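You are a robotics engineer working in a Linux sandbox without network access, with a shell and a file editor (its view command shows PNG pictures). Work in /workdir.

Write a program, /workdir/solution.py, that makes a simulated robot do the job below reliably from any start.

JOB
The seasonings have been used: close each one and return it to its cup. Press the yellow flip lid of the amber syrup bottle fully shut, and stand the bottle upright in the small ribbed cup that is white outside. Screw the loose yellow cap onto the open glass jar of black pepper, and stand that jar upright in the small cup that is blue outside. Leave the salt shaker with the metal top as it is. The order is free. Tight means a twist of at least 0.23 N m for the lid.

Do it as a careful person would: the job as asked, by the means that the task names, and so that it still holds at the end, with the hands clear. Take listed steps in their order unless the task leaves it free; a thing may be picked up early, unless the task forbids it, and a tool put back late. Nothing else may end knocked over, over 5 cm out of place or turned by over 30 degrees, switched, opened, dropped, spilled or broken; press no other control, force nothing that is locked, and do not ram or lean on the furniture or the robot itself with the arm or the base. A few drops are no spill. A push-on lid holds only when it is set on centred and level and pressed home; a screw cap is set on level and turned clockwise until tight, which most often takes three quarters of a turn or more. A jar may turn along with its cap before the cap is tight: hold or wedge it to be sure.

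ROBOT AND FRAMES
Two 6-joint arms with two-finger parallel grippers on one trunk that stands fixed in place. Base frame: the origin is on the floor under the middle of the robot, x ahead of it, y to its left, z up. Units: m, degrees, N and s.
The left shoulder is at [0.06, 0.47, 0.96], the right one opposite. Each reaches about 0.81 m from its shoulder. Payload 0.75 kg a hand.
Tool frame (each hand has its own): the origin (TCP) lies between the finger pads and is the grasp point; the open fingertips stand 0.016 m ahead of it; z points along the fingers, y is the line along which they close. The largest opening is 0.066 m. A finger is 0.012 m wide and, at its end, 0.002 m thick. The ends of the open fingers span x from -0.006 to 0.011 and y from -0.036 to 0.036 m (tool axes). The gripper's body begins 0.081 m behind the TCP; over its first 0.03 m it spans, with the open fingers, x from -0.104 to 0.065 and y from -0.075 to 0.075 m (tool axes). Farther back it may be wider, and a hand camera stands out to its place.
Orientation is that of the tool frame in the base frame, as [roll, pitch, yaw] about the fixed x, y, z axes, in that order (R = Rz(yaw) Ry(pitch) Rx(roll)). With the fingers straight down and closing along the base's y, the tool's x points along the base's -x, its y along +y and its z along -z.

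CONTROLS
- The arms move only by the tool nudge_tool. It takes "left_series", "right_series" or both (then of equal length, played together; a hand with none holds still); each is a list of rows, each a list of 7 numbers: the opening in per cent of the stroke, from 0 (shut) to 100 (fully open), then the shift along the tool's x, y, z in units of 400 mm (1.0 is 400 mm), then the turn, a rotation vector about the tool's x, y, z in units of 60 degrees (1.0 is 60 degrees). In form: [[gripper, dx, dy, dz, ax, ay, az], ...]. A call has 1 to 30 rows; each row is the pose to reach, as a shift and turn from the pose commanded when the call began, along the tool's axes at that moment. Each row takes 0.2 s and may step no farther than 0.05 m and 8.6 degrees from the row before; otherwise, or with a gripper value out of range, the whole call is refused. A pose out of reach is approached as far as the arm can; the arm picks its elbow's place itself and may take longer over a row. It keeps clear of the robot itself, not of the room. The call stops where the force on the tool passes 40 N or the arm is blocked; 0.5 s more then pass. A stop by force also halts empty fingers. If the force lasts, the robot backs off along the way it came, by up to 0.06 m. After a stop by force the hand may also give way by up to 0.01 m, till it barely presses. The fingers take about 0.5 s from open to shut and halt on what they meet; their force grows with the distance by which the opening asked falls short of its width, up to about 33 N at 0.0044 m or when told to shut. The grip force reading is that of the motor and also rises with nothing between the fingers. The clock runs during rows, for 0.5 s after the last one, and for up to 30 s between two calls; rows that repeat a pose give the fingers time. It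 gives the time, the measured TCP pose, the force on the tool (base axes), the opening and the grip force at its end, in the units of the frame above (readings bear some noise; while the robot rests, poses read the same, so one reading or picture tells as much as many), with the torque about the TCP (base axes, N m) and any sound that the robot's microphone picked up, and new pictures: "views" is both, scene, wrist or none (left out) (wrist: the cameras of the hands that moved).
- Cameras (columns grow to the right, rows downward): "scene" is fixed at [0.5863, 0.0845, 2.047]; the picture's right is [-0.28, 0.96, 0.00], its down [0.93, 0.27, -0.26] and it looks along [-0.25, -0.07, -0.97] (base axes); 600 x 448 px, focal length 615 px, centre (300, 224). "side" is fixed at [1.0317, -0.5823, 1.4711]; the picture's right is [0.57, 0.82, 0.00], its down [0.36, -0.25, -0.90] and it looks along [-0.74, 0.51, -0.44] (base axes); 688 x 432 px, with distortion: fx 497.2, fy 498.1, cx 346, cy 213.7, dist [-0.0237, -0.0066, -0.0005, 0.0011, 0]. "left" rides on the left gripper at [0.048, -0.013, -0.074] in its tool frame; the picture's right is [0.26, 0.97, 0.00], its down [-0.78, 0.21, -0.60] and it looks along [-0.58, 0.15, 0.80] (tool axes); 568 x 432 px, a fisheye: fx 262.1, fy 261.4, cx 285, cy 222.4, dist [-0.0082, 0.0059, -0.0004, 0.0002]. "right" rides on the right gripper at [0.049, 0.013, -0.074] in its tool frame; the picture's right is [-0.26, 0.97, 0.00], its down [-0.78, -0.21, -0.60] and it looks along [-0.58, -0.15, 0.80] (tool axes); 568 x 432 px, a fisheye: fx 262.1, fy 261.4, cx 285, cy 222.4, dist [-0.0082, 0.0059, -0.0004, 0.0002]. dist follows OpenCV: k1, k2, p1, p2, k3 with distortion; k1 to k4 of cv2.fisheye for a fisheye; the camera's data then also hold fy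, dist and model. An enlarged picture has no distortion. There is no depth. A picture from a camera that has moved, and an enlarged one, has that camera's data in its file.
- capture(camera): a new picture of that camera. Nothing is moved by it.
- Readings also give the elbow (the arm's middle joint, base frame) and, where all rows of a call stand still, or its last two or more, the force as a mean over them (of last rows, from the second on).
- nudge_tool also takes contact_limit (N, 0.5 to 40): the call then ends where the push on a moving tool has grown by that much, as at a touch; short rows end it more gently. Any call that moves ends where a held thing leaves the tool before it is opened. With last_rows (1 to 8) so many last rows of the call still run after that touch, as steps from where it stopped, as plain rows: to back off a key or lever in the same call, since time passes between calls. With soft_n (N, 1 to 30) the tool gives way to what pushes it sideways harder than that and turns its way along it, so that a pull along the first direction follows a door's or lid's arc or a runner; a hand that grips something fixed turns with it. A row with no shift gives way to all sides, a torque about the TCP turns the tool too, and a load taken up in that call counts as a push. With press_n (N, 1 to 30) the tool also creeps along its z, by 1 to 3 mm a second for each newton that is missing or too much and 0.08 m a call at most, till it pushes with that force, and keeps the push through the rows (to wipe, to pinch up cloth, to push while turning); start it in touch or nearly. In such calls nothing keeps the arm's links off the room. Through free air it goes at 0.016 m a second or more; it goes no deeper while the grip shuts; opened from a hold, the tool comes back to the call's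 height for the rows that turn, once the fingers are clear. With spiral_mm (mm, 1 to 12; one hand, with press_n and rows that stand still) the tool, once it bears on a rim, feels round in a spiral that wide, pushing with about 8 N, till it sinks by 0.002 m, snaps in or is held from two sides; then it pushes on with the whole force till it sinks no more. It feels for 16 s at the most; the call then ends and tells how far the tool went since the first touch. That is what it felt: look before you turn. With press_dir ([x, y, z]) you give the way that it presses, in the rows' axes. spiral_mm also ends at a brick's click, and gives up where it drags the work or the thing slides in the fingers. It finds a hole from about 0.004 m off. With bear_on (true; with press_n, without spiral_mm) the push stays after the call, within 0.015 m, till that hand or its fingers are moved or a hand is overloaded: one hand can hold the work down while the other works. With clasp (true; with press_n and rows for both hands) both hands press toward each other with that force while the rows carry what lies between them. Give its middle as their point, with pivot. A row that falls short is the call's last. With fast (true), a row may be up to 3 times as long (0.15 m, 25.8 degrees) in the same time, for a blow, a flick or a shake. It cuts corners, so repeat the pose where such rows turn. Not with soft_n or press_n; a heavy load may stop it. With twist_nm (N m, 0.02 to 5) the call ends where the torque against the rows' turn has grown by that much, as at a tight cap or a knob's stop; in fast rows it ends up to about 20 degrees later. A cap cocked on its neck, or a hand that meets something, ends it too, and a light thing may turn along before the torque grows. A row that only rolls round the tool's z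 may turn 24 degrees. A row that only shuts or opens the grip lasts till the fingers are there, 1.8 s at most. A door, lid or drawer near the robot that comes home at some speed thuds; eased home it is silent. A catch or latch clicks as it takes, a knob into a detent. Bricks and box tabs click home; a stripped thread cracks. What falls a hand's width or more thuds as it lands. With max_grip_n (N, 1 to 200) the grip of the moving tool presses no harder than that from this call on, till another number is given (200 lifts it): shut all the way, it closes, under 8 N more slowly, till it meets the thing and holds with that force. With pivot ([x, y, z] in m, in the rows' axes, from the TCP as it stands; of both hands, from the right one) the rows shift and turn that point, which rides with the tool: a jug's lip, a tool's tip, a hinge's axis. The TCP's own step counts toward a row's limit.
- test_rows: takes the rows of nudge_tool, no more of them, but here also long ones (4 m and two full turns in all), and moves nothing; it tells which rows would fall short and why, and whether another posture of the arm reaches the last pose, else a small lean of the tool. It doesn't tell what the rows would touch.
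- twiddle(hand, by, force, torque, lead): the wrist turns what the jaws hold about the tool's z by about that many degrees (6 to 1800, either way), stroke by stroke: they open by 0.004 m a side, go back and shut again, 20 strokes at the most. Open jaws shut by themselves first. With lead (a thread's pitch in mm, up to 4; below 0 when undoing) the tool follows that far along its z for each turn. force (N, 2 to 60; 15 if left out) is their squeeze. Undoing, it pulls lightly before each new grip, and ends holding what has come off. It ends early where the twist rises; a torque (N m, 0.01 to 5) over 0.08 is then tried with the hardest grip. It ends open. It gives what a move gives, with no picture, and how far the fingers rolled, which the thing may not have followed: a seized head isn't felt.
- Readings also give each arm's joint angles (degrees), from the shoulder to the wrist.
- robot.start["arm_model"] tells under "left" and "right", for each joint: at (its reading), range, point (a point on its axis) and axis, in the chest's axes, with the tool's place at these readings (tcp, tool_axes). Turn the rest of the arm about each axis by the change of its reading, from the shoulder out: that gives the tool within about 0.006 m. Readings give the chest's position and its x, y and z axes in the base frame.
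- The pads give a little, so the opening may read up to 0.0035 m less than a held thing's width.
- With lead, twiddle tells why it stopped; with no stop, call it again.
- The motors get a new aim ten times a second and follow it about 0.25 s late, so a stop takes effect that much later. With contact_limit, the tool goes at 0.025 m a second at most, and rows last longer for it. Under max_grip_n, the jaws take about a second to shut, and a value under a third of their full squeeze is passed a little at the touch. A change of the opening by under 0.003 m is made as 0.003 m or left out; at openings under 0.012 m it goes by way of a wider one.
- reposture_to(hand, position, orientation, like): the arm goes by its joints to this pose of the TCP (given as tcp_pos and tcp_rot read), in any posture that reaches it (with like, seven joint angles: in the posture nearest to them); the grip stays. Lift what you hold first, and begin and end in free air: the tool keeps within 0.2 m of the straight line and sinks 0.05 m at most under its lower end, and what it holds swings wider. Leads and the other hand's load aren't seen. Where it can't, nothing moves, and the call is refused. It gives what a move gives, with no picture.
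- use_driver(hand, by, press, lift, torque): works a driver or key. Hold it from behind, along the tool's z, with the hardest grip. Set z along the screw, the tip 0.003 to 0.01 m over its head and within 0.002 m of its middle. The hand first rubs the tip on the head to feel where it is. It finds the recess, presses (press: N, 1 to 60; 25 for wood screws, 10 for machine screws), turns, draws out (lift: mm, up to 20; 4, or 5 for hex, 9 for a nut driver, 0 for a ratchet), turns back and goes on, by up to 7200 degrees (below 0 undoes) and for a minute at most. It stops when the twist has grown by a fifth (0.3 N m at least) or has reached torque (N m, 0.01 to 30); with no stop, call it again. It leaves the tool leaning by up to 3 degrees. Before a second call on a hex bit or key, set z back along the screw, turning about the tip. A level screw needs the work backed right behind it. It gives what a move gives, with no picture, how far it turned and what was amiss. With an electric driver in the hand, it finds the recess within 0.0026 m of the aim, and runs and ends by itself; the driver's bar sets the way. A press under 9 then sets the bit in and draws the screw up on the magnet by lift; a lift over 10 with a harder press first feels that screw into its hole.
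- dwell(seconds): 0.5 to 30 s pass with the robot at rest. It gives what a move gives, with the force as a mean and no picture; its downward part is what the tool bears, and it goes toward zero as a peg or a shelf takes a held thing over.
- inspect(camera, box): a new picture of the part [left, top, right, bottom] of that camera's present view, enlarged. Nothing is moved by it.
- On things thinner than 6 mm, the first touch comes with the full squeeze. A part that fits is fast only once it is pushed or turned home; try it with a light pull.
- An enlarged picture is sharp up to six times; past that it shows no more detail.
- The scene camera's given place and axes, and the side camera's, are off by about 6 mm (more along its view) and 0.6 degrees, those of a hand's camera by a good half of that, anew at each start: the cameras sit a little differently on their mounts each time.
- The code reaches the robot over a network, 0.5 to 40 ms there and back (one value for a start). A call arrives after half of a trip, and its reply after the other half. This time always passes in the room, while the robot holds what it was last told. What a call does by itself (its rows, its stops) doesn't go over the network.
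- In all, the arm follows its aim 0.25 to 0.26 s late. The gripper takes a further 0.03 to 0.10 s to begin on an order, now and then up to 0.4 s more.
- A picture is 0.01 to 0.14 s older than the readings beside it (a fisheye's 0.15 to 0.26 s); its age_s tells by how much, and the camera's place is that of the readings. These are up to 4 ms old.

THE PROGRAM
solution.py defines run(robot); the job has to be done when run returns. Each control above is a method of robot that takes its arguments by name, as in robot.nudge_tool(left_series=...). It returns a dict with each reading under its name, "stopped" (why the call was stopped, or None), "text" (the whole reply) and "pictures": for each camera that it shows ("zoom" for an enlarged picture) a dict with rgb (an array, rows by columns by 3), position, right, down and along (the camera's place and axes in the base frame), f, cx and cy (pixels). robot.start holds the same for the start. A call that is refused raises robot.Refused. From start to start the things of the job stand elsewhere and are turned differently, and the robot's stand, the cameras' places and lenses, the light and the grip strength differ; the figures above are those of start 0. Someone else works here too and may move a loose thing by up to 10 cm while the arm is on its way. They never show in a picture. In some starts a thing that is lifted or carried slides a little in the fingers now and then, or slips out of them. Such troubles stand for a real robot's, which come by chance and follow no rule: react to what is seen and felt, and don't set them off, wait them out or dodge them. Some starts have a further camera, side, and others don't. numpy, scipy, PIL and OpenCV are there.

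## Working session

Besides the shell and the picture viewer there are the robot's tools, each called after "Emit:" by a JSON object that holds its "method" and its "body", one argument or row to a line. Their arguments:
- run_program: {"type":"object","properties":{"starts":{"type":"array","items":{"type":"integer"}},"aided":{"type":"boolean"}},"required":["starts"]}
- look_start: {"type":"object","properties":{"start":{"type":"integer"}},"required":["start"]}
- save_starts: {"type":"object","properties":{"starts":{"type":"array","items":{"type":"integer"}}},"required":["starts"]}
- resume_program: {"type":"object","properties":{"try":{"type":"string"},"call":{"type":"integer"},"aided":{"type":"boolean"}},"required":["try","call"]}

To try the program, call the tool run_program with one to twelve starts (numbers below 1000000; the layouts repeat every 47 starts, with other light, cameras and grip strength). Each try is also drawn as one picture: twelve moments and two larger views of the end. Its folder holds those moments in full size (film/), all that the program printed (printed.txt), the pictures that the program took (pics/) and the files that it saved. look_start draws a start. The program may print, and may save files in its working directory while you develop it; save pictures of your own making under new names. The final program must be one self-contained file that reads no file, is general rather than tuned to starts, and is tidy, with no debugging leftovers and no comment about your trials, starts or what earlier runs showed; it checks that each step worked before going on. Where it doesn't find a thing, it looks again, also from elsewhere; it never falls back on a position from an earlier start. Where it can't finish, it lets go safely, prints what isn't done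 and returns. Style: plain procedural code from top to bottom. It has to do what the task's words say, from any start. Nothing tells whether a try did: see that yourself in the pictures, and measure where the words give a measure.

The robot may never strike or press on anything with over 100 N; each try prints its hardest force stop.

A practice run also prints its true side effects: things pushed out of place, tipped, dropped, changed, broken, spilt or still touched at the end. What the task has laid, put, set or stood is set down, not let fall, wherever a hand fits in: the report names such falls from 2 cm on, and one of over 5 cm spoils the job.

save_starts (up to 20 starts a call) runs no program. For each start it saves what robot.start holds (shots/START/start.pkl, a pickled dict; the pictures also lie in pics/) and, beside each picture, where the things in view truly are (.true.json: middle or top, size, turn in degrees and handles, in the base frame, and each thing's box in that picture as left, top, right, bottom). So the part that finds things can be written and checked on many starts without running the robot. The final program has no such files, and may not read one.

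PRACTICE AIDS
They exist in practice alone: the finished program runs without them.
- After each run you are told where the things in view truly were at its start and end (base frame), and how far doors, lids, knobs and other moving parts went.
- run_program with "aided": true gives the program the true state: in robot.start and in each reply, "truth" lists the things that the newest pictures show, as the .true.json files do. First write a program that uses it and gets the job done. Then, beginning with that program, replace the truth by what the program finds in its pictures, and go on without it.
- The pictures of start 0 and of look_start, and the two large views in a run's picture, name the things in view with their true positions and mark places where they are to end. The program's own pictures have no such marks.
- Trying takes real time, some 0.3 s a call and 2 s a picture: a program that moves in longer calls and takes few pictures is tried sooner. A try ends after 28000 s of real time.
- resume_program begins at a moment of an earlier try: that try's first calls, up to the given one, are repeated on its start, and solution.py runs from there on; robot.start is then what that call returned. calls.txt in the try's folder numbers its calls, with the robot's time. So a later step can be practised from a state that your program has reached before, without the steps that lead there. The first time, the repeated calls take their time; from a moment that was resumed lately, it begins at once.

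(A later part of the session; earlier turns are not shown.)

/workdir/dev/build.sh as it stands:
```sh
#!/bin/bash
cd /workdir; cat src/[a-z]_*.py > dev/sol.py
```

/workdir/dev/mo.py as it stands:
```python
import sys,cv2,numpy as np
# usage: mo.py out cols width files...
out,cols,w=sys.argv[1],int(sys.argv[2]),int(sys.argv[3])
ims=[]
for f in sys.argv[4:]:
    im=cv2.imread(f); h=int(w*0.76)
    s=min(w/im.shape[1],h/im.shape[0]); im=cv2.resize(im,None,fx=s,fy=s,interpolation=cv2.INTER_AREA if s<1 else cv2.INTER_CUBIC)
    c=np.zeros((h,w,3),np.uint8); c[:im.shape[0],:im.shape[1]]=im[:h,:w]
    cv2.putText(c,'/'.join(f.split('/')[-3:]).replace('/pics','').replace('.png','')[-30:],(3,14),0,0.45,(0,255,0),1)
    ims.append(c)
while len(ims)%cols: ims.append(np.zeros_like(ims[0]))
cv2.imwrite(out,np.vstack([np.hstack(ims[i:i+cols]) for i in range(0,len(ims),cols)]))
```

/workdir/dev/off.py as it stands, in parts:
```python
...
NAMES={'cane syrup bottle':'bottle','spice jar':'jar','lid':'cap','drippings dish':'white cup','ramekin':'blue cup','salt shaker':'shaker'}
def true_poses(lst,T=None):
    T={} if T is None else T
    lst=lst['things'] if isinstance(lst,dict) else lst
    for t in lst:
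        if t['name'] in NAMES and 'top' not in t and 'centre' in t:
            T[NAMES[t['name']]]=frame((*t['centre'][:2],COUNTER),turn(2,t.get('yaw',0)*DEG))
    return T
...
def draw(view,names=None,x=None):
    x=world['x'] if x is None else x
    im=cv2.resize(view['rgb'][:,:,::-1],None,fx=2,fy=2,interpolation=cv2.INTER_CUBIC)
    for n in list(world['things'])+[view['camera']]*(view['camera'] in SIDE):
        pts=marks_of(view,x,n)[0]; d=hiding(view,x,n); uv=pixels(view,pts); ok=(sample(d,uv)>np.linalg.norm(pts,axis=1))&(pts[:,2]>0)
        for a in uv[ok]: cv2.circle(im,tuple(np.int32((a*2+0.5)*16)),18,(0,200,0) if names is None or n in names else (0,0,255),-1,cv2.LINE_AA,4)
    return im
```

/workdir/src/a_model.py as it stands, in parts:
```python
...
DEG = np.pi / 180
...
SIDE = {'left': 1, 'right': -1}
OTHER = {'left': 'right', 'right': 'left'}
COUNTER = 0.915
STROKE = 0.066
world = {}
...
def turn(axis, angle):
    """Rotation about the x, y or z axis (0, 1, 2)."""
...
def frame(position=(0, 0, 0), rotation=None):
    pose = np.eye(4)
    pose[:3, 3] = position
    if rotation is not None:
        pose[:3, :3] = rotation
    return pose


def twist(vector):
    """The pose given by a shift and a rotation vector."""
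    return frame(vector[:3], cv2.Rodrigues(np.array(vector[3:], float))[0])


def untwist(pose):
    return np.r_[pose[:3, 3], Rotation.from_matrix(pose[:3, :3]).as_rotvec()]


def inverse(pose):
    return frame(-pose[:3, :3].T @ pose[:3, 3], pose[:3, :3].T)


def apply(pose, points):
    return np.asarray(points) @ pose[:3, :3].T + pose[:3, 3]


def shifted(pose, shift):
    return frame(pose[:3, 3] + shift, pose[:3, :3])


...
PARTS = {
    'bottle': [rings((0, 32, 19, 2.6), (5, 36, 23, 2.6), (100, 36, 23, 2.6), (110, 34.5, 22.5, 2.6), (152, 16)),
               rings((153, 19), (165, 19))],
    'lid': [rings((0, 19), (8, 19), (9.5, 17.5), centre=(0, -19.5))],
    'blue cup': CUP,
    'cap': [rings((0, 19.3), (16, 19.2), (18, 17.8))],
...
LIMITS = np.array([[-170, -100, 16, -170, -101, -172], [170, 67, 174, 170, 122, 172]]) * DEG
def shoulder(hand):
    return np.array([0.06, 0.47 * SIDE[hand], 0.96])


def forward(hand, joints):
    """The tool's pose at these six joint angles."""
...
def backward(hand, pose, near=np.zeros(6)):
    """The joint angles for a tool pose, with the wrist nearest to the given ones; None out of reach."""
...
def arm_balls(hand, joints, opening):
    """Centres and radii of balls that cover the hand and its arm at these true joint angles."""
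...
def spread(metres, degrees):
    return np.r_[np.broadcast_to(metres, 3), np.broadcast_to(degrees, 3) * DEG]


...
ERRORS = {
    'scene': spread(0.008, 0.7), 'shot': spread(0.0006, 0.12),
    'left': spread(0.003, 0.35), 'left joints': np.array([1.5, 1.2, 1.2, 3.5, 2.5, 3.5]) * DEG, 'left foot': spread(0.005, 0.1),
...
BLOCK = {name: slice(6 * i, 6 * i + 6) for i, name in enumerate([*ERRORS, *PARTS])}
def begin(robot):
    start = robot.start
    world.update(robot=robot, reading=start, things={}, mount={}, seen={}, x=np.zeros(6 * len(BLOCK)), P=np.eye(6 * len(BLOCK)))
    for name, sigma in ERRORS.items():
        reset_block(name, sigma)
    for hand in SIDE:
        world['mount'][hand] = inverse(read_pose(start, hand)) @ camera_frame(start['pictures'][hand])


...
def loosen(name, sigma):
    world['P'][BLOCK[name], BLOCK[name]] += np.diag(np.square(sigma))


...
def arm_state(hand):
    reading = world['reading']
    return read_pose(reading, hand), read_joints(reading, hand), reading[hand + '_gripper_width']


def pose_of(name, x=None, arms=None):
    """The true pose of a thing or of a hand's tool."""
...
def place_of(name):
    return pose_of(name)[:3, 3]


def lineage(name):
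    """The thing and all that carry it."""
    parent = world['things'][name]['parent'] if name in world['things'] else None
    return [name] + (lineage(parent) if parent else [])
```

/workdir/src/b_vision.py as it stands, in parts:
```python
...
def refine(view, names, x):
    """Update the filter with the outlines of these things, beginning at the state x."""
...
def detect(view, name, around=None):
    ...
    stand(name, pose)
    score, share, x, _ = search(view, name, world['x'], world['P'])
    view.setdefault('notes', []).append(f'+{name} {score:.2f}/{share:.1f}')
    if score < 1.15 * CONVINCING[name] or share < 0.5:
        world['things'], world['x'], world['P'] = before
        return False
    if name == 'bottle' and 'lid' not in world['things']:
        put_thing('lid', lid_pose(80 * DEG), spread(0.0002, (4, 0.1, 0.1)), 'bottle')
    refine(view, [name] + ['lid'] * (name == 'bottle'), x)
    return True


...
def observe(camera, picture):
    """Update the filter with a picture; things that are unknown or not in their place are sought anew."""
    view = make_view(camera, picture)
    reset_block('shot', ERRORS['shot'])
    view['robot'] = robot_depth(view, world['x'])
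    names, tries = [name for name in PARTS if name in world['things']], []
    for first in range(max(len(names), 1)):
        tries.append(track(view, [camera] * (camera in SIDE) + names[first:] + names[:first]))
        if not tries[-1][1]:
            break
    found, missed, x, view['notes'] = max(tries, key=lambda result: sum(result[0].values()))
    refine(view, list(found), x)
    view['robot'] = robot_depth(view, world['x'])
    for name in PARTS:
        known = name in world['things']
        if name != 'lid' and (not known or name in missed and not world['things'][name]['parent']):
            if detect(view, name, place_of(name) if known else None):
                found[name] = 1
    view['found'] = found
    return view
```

```bash
cd /workdir; cat > src/c_motion.py <<'EOF'


# ---------------------------------------------------------------- keeping clear

# Each thing as upright cylinders (radius, top), and as balls (height, radius) when it is carried.
BULK = {'bottle': ((0.037, 0.115), (0.028, 0.14), (0.02, 0.178)), 'blue cup': ((0.045, 0.046),), 'white cup': ((0.045, 0.046),),
        'cap': ((0.02, 0.018),), 'jar': ((0.022, 0.1),), 'shaker': ((0.022, 0.09),)}


def cylinders(spare=()):
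    """The things that stand about, as rows of x, y, radius and top."""
    rows = [(0.0, 0.0, 0.04, 2.0)]
    for name in world['things']:
        if name not in spare and lineage(name)[-1] not in SIDE:
            place = place_of(name)
            if name == 'lid':
                middle = apply(pose_of(name), PARTS[name][0])
                rows.append((*middle.mean(0)[:2], 0.02, middle[:, 2].max() + 0.003))
            else:
                rows += [(*place[:2], radius, place[2] + top) for radius, top in BULK[name]]
    return np.array(rows)


def load_rings(hand):
    """What a hand carries, as rows of x, y, z in its tool frame and a radius: level discs."""
    rows = []
    for name in world['things']:
        if name in BULK and lineage(name)[-1] == hand:
            pose = inverse(pose_of(hand)) @ pose_of(name)
            rows += [(*apply(pose, (0, 0, height)), radius)
                     for (radius, _), height in zip(BULK[name], [0] + [top for _, top in BULK[name]])]
    return np.array(rows).reshape(-1, 4)


def surroundings(hand, spare=(), alone=False):
    """All that a moving hand has to keep clear of."""
    other = OTHER[hand]
    centres, radii = arm_balls(other, true_joints(other), world['reading'][other + '_gripper_width'])
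    load = load_rings(other)
    centres, radii = np.r_[centres, apply(pose_of(other), load[:, :3])], np.r_[radii, load[:, 3]]
    return {'cylinders': cylinders(spare), 'other': (centres + (0, 0, 9 * alone), radii), 'load': load_rings(hand),
            'opening': STROKE * world['grip'][hand] / 100}


def clearance(hand, joints, around, floor=0.0):
    """The least gap of an arm and its load to their surroundings; the gap to the counter counts larger by floor."""
    centres, radii = arm_balls(hand, joints, around['opening'])
    x, y, radius, top = around['cylinders'].T
    beside = np.hypot(centres[:, :1] - x, centres[:, 1:2] - y) - radius
    gaps = [np.min(np.hypot(np.maximum(beside, 0), np.maximum(centres[:, 2:] - top, 0)) - radii[:, None]),
            np.min(centres[:, 2] - radii - np.where(centres[:, 0] + radii > 0.7, COUNTER + 0.08, COUNTER - floor))]
    if len(around['load']):
        discs, reach = apply(forward(hand, joints), around['load'][:, :3]), around['load'][:, 3]
        beside = np.hypot(discs[:, :1] - x, discs[:, 1:2] - y) - radius - reach[:, None]
        gaps += [np.maximum(beside, discs[:, 2:] - top).min(), discs[:, 2].min() - COUNTER + floor]
        centres, radii = np.r_[centres, discs], np.r_[radii, reach]
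    others, sizes = around['other']
    return min(*gaps, np.min(np.linalg.norm(centres[:, None] - others, axis=2) - radii[:, None] - sizes))


# ---------------------------------------------------------------- moving

# A joint at rest trails its aim by LAG, give or take BAND in the way that it last went.
LAG = np.array([0.1, -1.0, 0.1, 0, -0.2, 0.05]) * DEG
BAND = np.array([0.2, 1.0, 0.55, 0.3, 0.25, 0.2]) * DEG
HOME = np.array([0, -20, 90, 0, 95, 0]) * DEG


class Trouble(Exception):
    """A step did not go as it should."""


def hand_pose(position, heading, tilt, roll=0):
    """A tool pose with the fingers tilted from straight down toward the heading."""
    return frame(position, turn(2, heading) @ turn(1, -tilt) @ np.diag([-1.0, 1, -1]) @ turn(2, roll))


def bearing(hand, position):
    offset = position[:2] - shoulder(hand)[:2]
    return np.arctan2(offset[1], offset[0])


def foot(hand):
    return frame(shoulder(hand)) @ twist(world['x'][BLOCK[hand + ' foot']]) @ frame(-shoulder(hand))


def true_joints(hand):
    pose, joints, _ = arm_state(hand)
    exact = backward(hand, pose, joints)
    exact = exact if exact is not None and abs(exact - joints).max() < 1.5 * DEG else joints
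    return exact + world['x'][BLOCK[hand + ' joints']]


def joints_for(hand, pose, near=np.zeros(6), margin=0):
    """The true joint angles for a true tool pose; None if the arm cannot get there."""
    joints = backward(hand, inverse(foot(hand)) @ pose, near)
    if joints is None:
        return None
    read = joints - world['x'][BLOCK[hand + ' joints']]
    return joints if np.all((LIMITS[0] + margin < read) & (read < LIMITS[1] - margin)) else None


def between(start, end, step):
    """Poses along the straight way from one pose to another."""
    spin = Rotation.from_matrix(start[:3, :3].T @ end[:3, :3]).as_rotvec()
    shift = end[:3, 3] - start[:3, 3]
    count = int(max(np.linalg.norm(shift), 0.12 * np.linalg.norm(spin)) / step + 1)
    return [shifted(start @ twist((0, 0, 0, *spin * k / count)), shift * k / count) for k in range(1, count + 1)]


def call(control, **arguments):
    reply = getattr(world['robot'], control)(**arguments)
    world['reading'] = reply
    return reply


def play(hand, path, rest=1, **options):
    """Take the arm through these true joint angles, taking up the slack of each joint that turns round."""
    offsets = world['x'][BLOCK[hand + ' joints']]
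    while True:
        start = last = true_joints(hand) - offsets
        slack = world['slack'][hand]
        origin = previous = forward(hand, start + LAG + slack)
        rows = []
        while path and len(rows) < 24:
            joints, path = path[0] - offsets, path[1:]
            moving = abs(joints - last) > 0.08 * DEG
            last = np.where(moving, joints, last)
            slack = np.where(moving, np.sign(joints - (start if not rows else before)) * BAND, slack)
            before = last
            aim = forward(hand, last + LAG + slack)
            steps = int(max(abs(untwist(inverse(previous) @ aim)).reshape(2, 3).sum(1) / (0.055, 9 * DEG)) * 1.15) + 1
            rows += [untwist(inverse(origin) @ previous @ twist(untwist(inverse(previous) @ aim) * k / steps)) for k in range(1, steps + 1)]
            previous = aim
        rows = rows or [np.zeros(6)]
        rows += rows[-1:] * min(rest * (not path), 30 - len(rows))
        series = [[float(world['grip'][hand]), *(row[:3] / 0.4).tolist(), *(row[3:] / (60 * DEG)).tolist()] for row in rows]
        reply = call('nudge_tool', **{hand + '_series': series}, **options)
        went = true_joints(hand) - offsets - start
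        world['slack'][hand] = np.clip(slack + last - start - went, -BAND, BAND)
        if reply['stopped'] or not path:
            return reply


def glide(hand, *poses, step=0.008, **options):
    """Move the tool in straight lines through these poses."""
    path, start = [true_joints(hand)], pose_of(hand)
    for end in poses:
        for pose in between(start, end, step):
            path.append(joints_for(hand, pose, path[-1], -2 * DEG))
            if path[-1] is None:
                raise Trouble(f'the {hand} arm does not reach')
        start = end
    return play(hand, path[1:], **options)


def settle(hand, pose, within=0.0012, tries=6):
    """Creep to a pose until the readings are this near to it; give how far off they stay."""
    for attempt in range(tries + 1):
        miss = untwist(inverse(pose) @ pose_of(hand))
        miss = max(np.linalg.norm(miss[:3]), 0.08 * np.linalg.norm(miss[3:]))
        if miss < within or attempt == tries:
            return miss
        before = true_joints(hand)
        glide(hand, pose)
        stuck = abs(true_joints(hand) - before) < 0.06 * DEG
        world['slack'][hand] *= np.where(stuck, 0.75, 1)


def joint_steps(start, end, step):
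    count = int(np.max(abs(end - start) * (0.6, 0.6, 0.5, 0.25, 0.25, 0.22)) / step + 1)
    return list(np.linspace(start, end, count + 1)[1:])


def route(hand, goal, gap):
    """Joint angles along a clear way to the goal, on which a load stays upright."""
    around, start = surroundings(hand), true_joints(hand)
    gap = min(gap, 0.8 * clearance(hand, start, around), 0.8 * clearance(hand, goal, around))
    upright = forward(hand, start)[2, :3]
    chance = np.random.default_rng(0)
    for attempt in range(600):
        stops = [start]
        wide = min(0.03 + 0.001 * attempt, 0.25)
        for share in () if attempt == 0 else (0.5,) if attempt % 2 else (0.15, 0.85):
            pose = forward(hand, start + (goal - start) * share)
            shift = wide * chance.uniform((-1, -1, 0), (0.5, 1, 0.5 if len(around['load']) else 1))
            stops.append(joints_for(hand, foot(hand) @ shifted(pose, shift), start + (goal - start) * share, 3 * DEG))
        if any(stop is None for stop in stops):
            continue
        stops.append(goal)
        path = [joints for a, b in zip(stops, stops[1:]) for joints in joint_steps(a, b, 0.022)]
        if all(clearance(hand, joints, around) >= gap
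               and (not len(around['load']) or forward(hand, joints)[2, :3] @ upright > np.cos(12 * DEG)) for joints in path[::-1]):
            return path
    raise Trouble(f'no clear way for the {hand} arm')


def travel(hand, goal, gap=0.025):
    """Go to a pose, or to joint angles, by a clear way."""
    if goal.ndim == 2:
        goal = joints_for(hand, goal)
    if goal is None:
        raise Trouble(f'the {hand} arm does not reach')
    reply = play(hand, route(hand, goal, gap))
    if reply['stopped']:
        raise Trouble(f'the {hand} arm was stopped on its way')


def set_grip(hand, width, **options):
    """Open or shut the fingers to this width; give the width that they come to."""
    world['grip'][hand] = np.clip(100 * width / STROKE, 0, 100)
    return play(hand, [], **options)[hand + '_gripper_width']


def look(camera):
    """Take a picture and update the filter with it; give the things that it showed."""
    if camera in SIDE:
        loosen(camera + ' joints', np.full(6, 0.06 * DEG))
    picture = world['robot'].capture(camera=camera)['pictures'][camera]
    return observe(camera, picture)['found']
EOF
cat > src/d_task.py <<'EOF'


# ---------------------------------------------------------------- finding the things

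# Places above the counter to look from: the tool's position, its heading and its tilt.
LOOKOUTS = [((0.36, 0.36, 1.19), -10, 15), ((0.33, 0.14, 1.19), -25, 18)]


def lookout(hand, position, heading, tilt):
    travel(hand, hand_pose(np.multiply(position, (1, SIDE[hand], 1)), heading * DEG * SIDE[hand], tilt * DEG), 0.04)
    look(hand)


def survey():
    observe('scene', world['robot'].start['pictures']['scene'])
    for hand in SIDE:
        travel(hand, HOME)
    for hand in SIDE:
        for place in LOOKOUTS:
            lookout(hand, *place)
        travel(hand, HOME)
EOF
python - <<'EOF'
s=open('src/a_model.py').read()
s=s.replace("things={}, mount={}, seen={}, x=np.zeros(6 * len(BLOCK)), P=np.eye(6 * len(BLOCK)))","things={}, mount={}, x=np.zeros(6 * len(BLOCK)), P=np.eye(6 * len(BLOCK)),\n                 grip={hand: 100 for hand in SIDE}, slack={hand: -LAG for hand in SIDE})")
s=s.replace("'scene': spread(0.008, 0.7)","'scene': spread((0.007, 0.007, 0.014), 0.8)")
open('src/a_model.py','w').write(s)
s=open('src/b_vision.py').read()
s=s.replace("""    refine(view, [name] + ['lid'] * (name == 'bottle'), x)
""","""    loosen(name, spread((0.1, 0.1, 0), 0))
    refine(view, [name] + ['lid'] * (name == 'bottle'), x)
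""")
s=s.replace("""        if name != 'lid' and (not known or name in missed and not world['things'][name]['parent']):""","""        if camera == 'scene' and not known and name not in ('bottle', 'cap', 'blue cup'):
            continue
        if name != 'lid' and (not known or name in missed and not world['things'][name]['parent']):""")
open('src/b_vision.py','w').write(s)
EOF
cat > dev/harness.py <<'EOF'
"""Development wrapper: logs calls, draws overlays, keeps checkpoints."""
import sys,pickle,time,traceback,os,copy
sys.path.insert(0,'/workdir/dev')
import numpy as np,cv2
import sol
from sol import *
from off import draw,true_poses,NAMES
np.set_printoptions(precision=1,suppress=True,linewidth=220)
H={'n':0,'T':{},'log':[],'f':None,'pic':0}
def say(*a):
    print('[%d]'%H['n'],*a,file=H['f'],flush=True)
def fmt(v,k=1,p=1): return '('+' '.join('%.*f'%(p,a*k) for a in v)+')'
class Spy:
    def __init__(s,r): s._r=r; s.start=r.start; s.Refused=r.Refused
    def __getattr__(s,k):
        f=getattr(s._r,k)
        def g(**a):
            r=f(**a); H['n']+=1
            if 'truth' in r: H['truth']=r['truth']; true_poses(r['truth'],H['T'])
            H['log'].append((k,a,{x:y for x,y in r.items() if x not in('truth',)}))
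            if 'left_tcp_pos' in r:
                sol.world['reading']=r
                h=a.get('hand') or ('left' if 'left_series' in a else 'right')
                o={x:(np.round(y,2).tolist() if not isinstance(y,(str,bool)) else y) for x,y in a.items() if 'series' not in x and x!='hand'}
                P=sol.pose_of(h); head=r['text'].split('\n'); extra=[l for l in head if not l.startswith(('left','right','chest','time','taken'))]
                say(k[:5],h[0],len(a.get(h+'_series',[])),o or '',fmt(P[:3,3],1000),'F',fmt(r[h+'_ft_force'],1,0),'Mz',r[h+'_moment'][2],'w%.1f'%(1000*r[h+'_gripper_width']),r['stopped'] or '',' | '.join(extra)[:400])
            return r
        return g
def errors(names=None):
    out=''
    for n in names or sol.world['things']:
        if n in H['T'] and not sol.world['things'][n]['parent']:
            e=(sol.place_of(n)-H['T'][n][:3,3])*1000; out+=' %s%s'%(n[:2],fmt(e[:2]))
    return out
_observe=sol.observe
def observe(camera,picture,*a,**k):
    t=time.time(); v=_observe(camera,picture,*a,**k)
    say('LOOK',camera,' '.join(v['notes']),'| err',errors(),'%.1fs'%(time.time()-t))
    cv2.imwrite('o_%03d_%s.jpg'%(H['n'],camera),draw(v,v['found']))
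    return v
sol.observe=observe
def checkpoint(tag):
    pickle.dump((H['n'],{k:v for k,v in sol.world.items() if k not in('robot','reading')},H['T']),open('cp_%s.pkl'%tag,'wb')); say('CHECKPOINT',tag)
def restore(robot,path):
    H['n'],w,H['T']=pickle.load(open(path,'rb')); sol.world.update(w,robot=robot,reading=robot.start)
def go(robot,f):
    H['f']=open('log.txt','w'); spy=Spy(robot); H['log'].append(('start',{},robot.start))
    if 'truth' in robot.start: true_poses(robot.start['truth'],H['T'])
    try: f(spy)
    except Exception: traceback.print_exc(limit=-3,file=sys.stdout); say(traceback.format_exc())
    pickle.dump((H['log'],H['T']),open('log.pkl','wb'))
EOF
cat > solution.py <<'EOF'
import sys
sys.path.insert(0,'/workdir/dev')
def run(robot):
    import harness, sol
    def f(robot):
        sol.begin(robot); sol.survey(); harness.checkpoint('survey')
        print(sorted(set(sol.PARTS)-set(sol.world['things'])),harness.errors())
    harness.go(robot,f)
EOF
bash dev/build.sh; cd dev; python -c "import harness"
```

```text
(no output)
```

Emit:
{"method": "run_program", "body": {
  "starts": [0,3,6,12,16,31],
  "aided": true
}}

```text
start 0: the program ran to its end; ended at 38 s after 14 calls; force stops 0; side effects: none; picture: runs/008_start0/film.png
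truly, at the start (base frame, m): cane syrup bottle flip lid middle [0.46, -0.044, 1.102], turned to 80.0 degrees (shut 0.0, open 150.0); cane syrup bottle middle [0.477, -0.052, 0.998], turned 65.0 degrees; fat dish top [0.543, -0.241, 0.923], turned -4.0 degrees; spice jar middle [0.496, 0.088, 0.965], turned -179.0 degrees; ramekin top [0.46, 0.344, 0.923], turned -90.0 degrees; ramekin middle [0.46, 0.344, 0.938], turned -90.0 degrees; salt shaker middle [0.5, -0.356, 0.959], turned -90.0 degrees; lid middle [0.5, 0.234, 0.924], turned -90.0 degrees; drippings dish middle [0.543, -0.241, 0.938], turned -4.0 degrees
truly, at the end (base frame, m): cane syrup bottle flip lid middle [0.46, -0.044, 1.102], turned to 80.0 degrees (shut 0.0, open 150.0); cane syrup bottle middle [0.477, -0.052, 0.998], turned 65.0 degrees; fat dish top [0.543, -0.241, 0.923], turned -4.0 degrees; spice jar middle [0.496, 0.088, 0.965], turned -179.0 degrees; ramekin top [0.46, 0.344, 0.923], turned -90.0 degrees; salt shaker middle [0.5, -0.356, 0.959], turned -90.0 degrees; ramekin middle [0.46, 0.344, 0.938], turned -90.0 degrees; drippings dish middle [0.543, -0.241, 0.938], turned -4.0 degrees; lid middle [0.5, 0.234, 0.924], turned -90.0 degrees
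truly, parts that move: cane syrup bottle flip lid turns from 0 (shut) to 150 (open) degrees: 80 at the start, 80 to 80 on the way, 80 at the end
[]  bo(30.7 17.2) bl(-5.2 18.0) ca(-1.6 17.5) ja(-75.5 296.3) sh(-47.8 685.6) wh(37.0 -10.9)

start 3: the program ran to its end; ended at 40 s after 14 calls; force stops 0; side effects: none; picture: runs/008_start3/film.png
truly, at the start (base frame, m): cane syrup bottle flip lid middle [0.545, 0.029, 1.102], turned to 80.0 degrees (shut 0.0, open 150.0); cane syrup bottle middle [0.535, 0.013, 0.998], turned -33.0 degrees; fat dish top [0.458, -0.223, 0.923], turned -72.0 degrees; spice jar middle [0.403, 0.04, 0.965], turned -111.0 degrees; ramekin top [0.43, 0.333, 0.923], turned -19.0 degrees; ramekin middle [0.43, 0.333, 0.938], turned -19.0 degrees; salt shaker middle [0.571, -0.4, 0.959], turned -90.0 degrees; drippings dish middle [0.458, -0.223, 0.938], turned -72.0 degrees
truly, at the end (base frame, m): cane syrup bottle flip lid middle [0.545, 0.029, 1.102], turned to 80.0 degrees (shut 0.0, open 150.0); cane syrup bottle middle [0.535, 0.013, 0.998], turned -33.0 degrees; fat dish top [0.458, -0.223, 0.923], turned -72.0 degrees; spice jar middle [0.403, 0.04, 0.965], turned -111.0 degrees; ramekin top [0.43, 0.333, 0.923], turned -19.0 degrees; ramekin middle [0.43, 0.333, 0.938], turned -19.0 degrees; salt shaker middle [0.571, -0.4, 0.959], turned -90.0 degrees; drippings dish middle [0.458, -0.223, 0.938], turned -72.0 degrees; lid middle [0.571, 0.19, 0.924], turned -90.0 degrees
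truly, parts that move: cane syrup bottle flip lid turns from 0 (shut) to 150 (open) degrees: 80 at the start, 80 to 80 on the way, 80 at the end
[]  bl(12.7 2.1) ja(18.5 0.5) bo(24.1 -0.9) ca(18.7 6.2) wh(11.8 -7.3) sh(-155.4 413.8)

start 6: the program ran to its end; ended at 42 s after 14 calls; force stops 0; side effects: none; picture: runs/008_start6/film.png
truly, at the start (base frame, m): cane syrup bottle flip lid middle [0.521, 0.083, 1.102], turned to 80.0 degrees (shut 0.0, open 150.0); cane syrup bottle middle [0.524, 0.064, 0.998], turned 10.0 degrees; fat dish top [0.539, -0.187, 0.923], turned 23.0 degrees; spice jar middle [0.44, 0.156, 0.965], turned -131.0 degrees; ramekin top [0.381, 0.287, 0.923], turned -86.0 degrees; ramekin middle [0.381, 0.287, 0.938], turned -86.0 degrees; salt shaker middle [0.5, -0.358, 0.959], turned -90.0 degrees; lid middle [0.5, 0.232, 0.924], turned -90.0 degrees; drippings dish middle [0.539, -0.187, 0.938], turned 23.0 degrees
truly, at the end (base frame, m): cane syrup bottle flip lid middle [0.521, 0.083, 1.102], turned to 80.0 degrees (shut 0.0, open 150.0); cane syrup bottle middle [0.524, 0.064, 0.998], turned 10.0 degrees; fat dish top [0.539, -0.187, 0.923], turned 23.0 degrees; spice jar middle [0.44, 0.156, 0.965], turned -131.0 degrees; ramekin top [0.381, 0.287, 0.923], turned -86.0 degrees; salt shaker middle [0.5, -0.358, 0.959], turned -90.0 degrees; ramekin middle [0.381, 0.287, 0.938], turned -86.0 degrees; lid middle [0.5, 0.232, 0.924], turned -90.0 degrees; drippings dish middle [0.539, -0.187, 0.938], turned 23.0 degrees
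truly, parts that move: cane syrup bottle flip lid turns from 0 (shut) to 150 (open) degrees: 80 at the start, 80 to 80 on the way, 80 at the end
[]  bl(-9.4 0.6) ca(-3.9 -2.1) ja(10.2 -15.6) sh(-131.6 599.3) bo(0.8 -10.0) wh(-3.6 -5.2)

start 12: the program ran to its end; ended at 37 s after 14 calls; force stops 0; side effects: none; picture: runs/008_start12/film.png
truly, at the start (base frame, m): cane syrup bottle flip lid middle [0.524, 0.021, 1.102], turned to 80.0 degrees (shut 0.0, open 150.0); cane syrup bottle middle [0.515, 0.038, 0.998], turned -153.0 degrees; fat dish top [0.499, -0.253, 0.923], turned -83.0 degrees; spice jar middle [0.623, 0.179, 0.965], turned 149.0 degrees; ramekin top [0.468, 0.227, 0.923], turned 93.0 degrees; salt shaker middle [0.55, -0.339, 0.959], turned -90.0 degrees; drippings dish middle [0.499, -0.253, 0.938], turned -83.0 degrees; ramekin middle [0.468, 0.227, 0.938], turned 93.0 degrees; lid middle [0.55, 0.251, 0.924], turned -90.0 degrees
truly, at the end (base frame, m): cane syrup bottle flip lid middle [0.524, 0.021, 1.102], turned to 80.0 degrees (shut 0.0, open 150.0); cane syrup bottle middle [0.515, 0.038, 0.998], turned -153.0 degrees; fat dish top [0.499, -0.253, 0.923], turned -83.0 degrees; spice jar middle [0.623, 0.179, 0.965], turned 149.0 degrees; ramekin top [0.468, 0.227, 0.923], turned 93.0 degrees; salt shaker middle [0.55, -0.339, 0.959], turned -90.0 degrees; drippings dish middle [0.499, -0.253, 0.938], turned -83.0 degrees; ramekin middle [0.468, 0.227, 0.938], turned 93.0 degrees; lid middle [0.55, 0.251, 0.924], turned -90.0 degrees
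truly, parts that move: cane syrup bottle flip lid turns from 0 (shut) to 150 (open) degrees: 80 at the start, 80 to 80 on the way, 80 at the end
[]  bo(-20.5 -21.3) bl(-7.3 -20.0) ca(-0.7 -23.4) ja(32.0 -42.2) sh(92.2 491.3) wh(-3.4 -4.7)

start 16: the program ran to its end; ended at 38 s after 14 calls; force stops 0; side effects: none; picture: runs/008_start16/film.png
truly, at the start (base frame, m): cane syrup bottle flip lid middle [0.596, -0.168, 1.102], turned to 80.0 degrees (shut 0.0, open 150.0); cane syrup bottle middle [0.613, -0.176, 0.998], turned 65.0 degrees; fat dish top [0.453, -0.383, 0.923], turned -7.0 degrees; spice jar middle [0.491, -0.068, 0.965], turned 70.0 degrees; ramekin top [0.508, 0.311, 0.923], turned 15.0 degrees; drippings dish middle [0.453, -0.383, 0.938], turned -7.0 degrees; salt shaker middle [0.5, -0.507, 0.959], turned -90.0 degrees; ramekin middle [0.508, 0.311, 0.938], turned 15.0 degrees
truly, at the end (base frame, m): cane syrup bottle flip lid middle [0.596, -0.168, 1.102], turned to 80.0 degrees (shut 0.0, open 150.0); cane syrup bottle middle [0.613, -0.176, 0.998], turned 65.0 degrees; fat dish top [0.453, -0.383, 0.923], turned -7.0 degrees; spice jar middle [0.491, -0.068, 0.965], turned 70.0 degrees; ramekin top [0.508, 0.311, 0.923], turned 15.0 degrees; salt shaker middle [0.5, -0.507, 0.959], turned -90.0 degrees; drippings dish middle [0.453, -0.383, 0.938], turned -7.0 degrees; ramekin middle [0.508, 0.311, 0.938], turned 15.0 degrees
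truly, parts that move: cane syrup bottle flip lid turns from 0 (shut) to 150 (open) degrees: 80 at the start, 80 to 80 on the way, 80 at the end
[]  bo(41.1 -12.7) bl(0.4 -10.1) ca(39.0 -6.8) ja(-172.4 704.3) sh(177.3 670.0) wh(12.8 -10.3)

start 31: the program ran to its end; ended at 40 s after 14 calls; force stops 0; side effects: none; picture: runs/008_start31/film.png
truly, at the start (base frame, m): cane syrup bottle flip lid middle [0.54, 0.002, 1.102], turned to 80.0 degrees (shut 0.0, open 150.0); cane syrup bottle middle [0.521, 0.003, 0.998], turned -92.0 degrees; fat dish top [0.415, -0.102, 0.923], turned 111.0 degrees; spice jar middle [0.31, 0.277, 0.965], turned -163.0 degrees; ramekin top [0.41, 0.496, 0.923], turned -90.0 degrees; lid middle [0.45, 0.386, 0.924], turned -90.0 degrees; salt shaker middle [0.45, -0.204, 0.959], turned -90.0 degrees; ramekin middle [0.41, 0.496, 0.938], turned -90.0 degrees; drippings dish middle [0.415, -0.102, 0.938], turned 111.0 degrees
truly, at the end (base frame, m): cane syrup bottle flip lid middle [0.54, 0.002, 1.102], turned to 80.0 degrees (shut 0.0, open 150.0); cane syrup bottle middle [0.521, 0.003, 0.998], turned -92.0 degrees; fat dish top [0.415, -0.102, 0.923], turned 111.0 degrees; spice jar middle [0.31, 0.277, 0.965], turned -163.0 degrees; ramekin top [0.41, 0.496, 0.923], turned -90.0 degrees; ramekin middle [0.41, 0.496, 0.938], turned -90.0 degrees; lid middle [0.45, 0.386, 0.924], turned -90.0 degrees; salt shaker middle [0.45, -0.204, 0.959], turned -90.0 degrees; drippings dish middle [0.415, -0.102, 0.938], turned 111.0 degrees
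truly, parts that move: cane syrup bottle flip lid turns from 0 (shut) to 150 (open) degrees: 80 at the start, 80 to 80 on the way, 80 at the end
[]  bo(24.2 -6.1) bl(-27.2 10.2) ca(-9.6 0.6) ja(80.4 172.1) sh(-78.6 481.0) wh(-3.7 -11.3)
```

```bash
cd /workdir; grep LOOK runs/008_start0/log.txt; grep LOOK runs/008_start31/log.txt; python dev/mo.py dev/a.png 2 850 $(ls runs/008_start0/o_*[tf].jpg | head -4)
```

```text
[0] LOOK scene +bottle 0.77/1.0 +blue cup 0.92/1.0 +cap 0.98/1.0 | err  bo(-4.9 -3.4) bl(9.4 3.4) ca(13.1 5.4) 3.0s
[4] LOOK left left 0.93/1.0 blue cup 0.85/1.0 cap 0.93/0.9 +jar 0.34/0.9 +shaker 0.31/1.0 | err  bo(-6.9 -4.5) bl(9.8 2.9) ca(13.5 4.9) ja(-56.9 279.6) 1.7s
[6] LOOK left left 0.94/1.0 jar 0.35/0.8 bottle 0.73/0.3 lid 0.77/0.5 blue cup 0.84/0.8 cap 0.85/1.0 +white cup 0.37/0.7 +shaker 0.35/0.8 | err  bo(27.9 22.2) bl(-8.2 21.2) ca(-4.6 21.3) ja(-78.3 299.3) sh(-50.3 688.2) 1.6s
[10] LOOK right right 0.87/1.0 +white cup 0.61/0.8 | err  bo(27.9 22.2) bl(-8.2 21.2) ca(-4.6 21.3) ja(-78.3 299.3) sh(-50.3 688.2) wh(-22.3 -9.0) 0.7s
[12] LOOK right right 0.84/1.0 bottle 0.59/0.9 lid 0.79/1.0 cap 0.87/0.4 white cup 0.27/1.0 shaker 0.07/0.3 +white cup 0.67/1.0 | err  bo(30.7 17.2) bl(-5.2 18.0) ca(-1.6 17.5) ja(-75.5 296.3) sh(-47.8 685.6) wh(37.0 -10.9) 0.6s
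[0] LOOK scene +bottle 0.75/1.0 +blue cup 0.91/1.0 +cap 0.96/1.0 | err  bo(1.0 -0.3) bl(-28.5 7.2) ca(-11.3 2.2) 2.6s
[4] LOOK left left 0.92/1.0 blue cup 0.89/1.0 cap 0.98/1.0 +jar 0.36/0.9 +white cup 0.46/0.4 +shaker 0.43/1.0 | err  bo(1.0 -0.1) bl(-35.1 12.7) ca(-13.6 5.8) ja(76.4 178.8) sh(-75.2 479.9) 2.0s
[6] LOOK left left 0.88/1.0 jar 0.58/0.4 shaker 0.24/1.0 bottle 0.84/1.0 lid 0.77/0.8 cap 0.93/1.0 +white cup 0.82/0.4 +shaker 0.30/1.0 | err  bo(22.2 16.2) bl(-38.9 20.3) ca(-19.7 12.9) ja(70.1 181.8) sh(-85.9 490.7) 1.4s
[10] LOOK right right 0.87/1.0 +white cup 0.63/1.0 | err  bo(22.2 16.2) bl(-38.9 20.3) ca(-19.7 12.9) ja(70.1 181.8) sh(-85.9 490.7) wh(-2.3 -16.2) 0.7s
[12] LOOK right right 0.87/1.0 bottle 0.79/1.0 lid 0.69/0.9 white cup 0.66/1.0 shaker 0.37/0.7 | err  bo(24.2 -6.1) bl(-27.2 10.2) ca(-9.6 0.6) ja(80.4 172.1) sh(-78.6 481.0) wh(-3.7 -11.3) 0.3s
```

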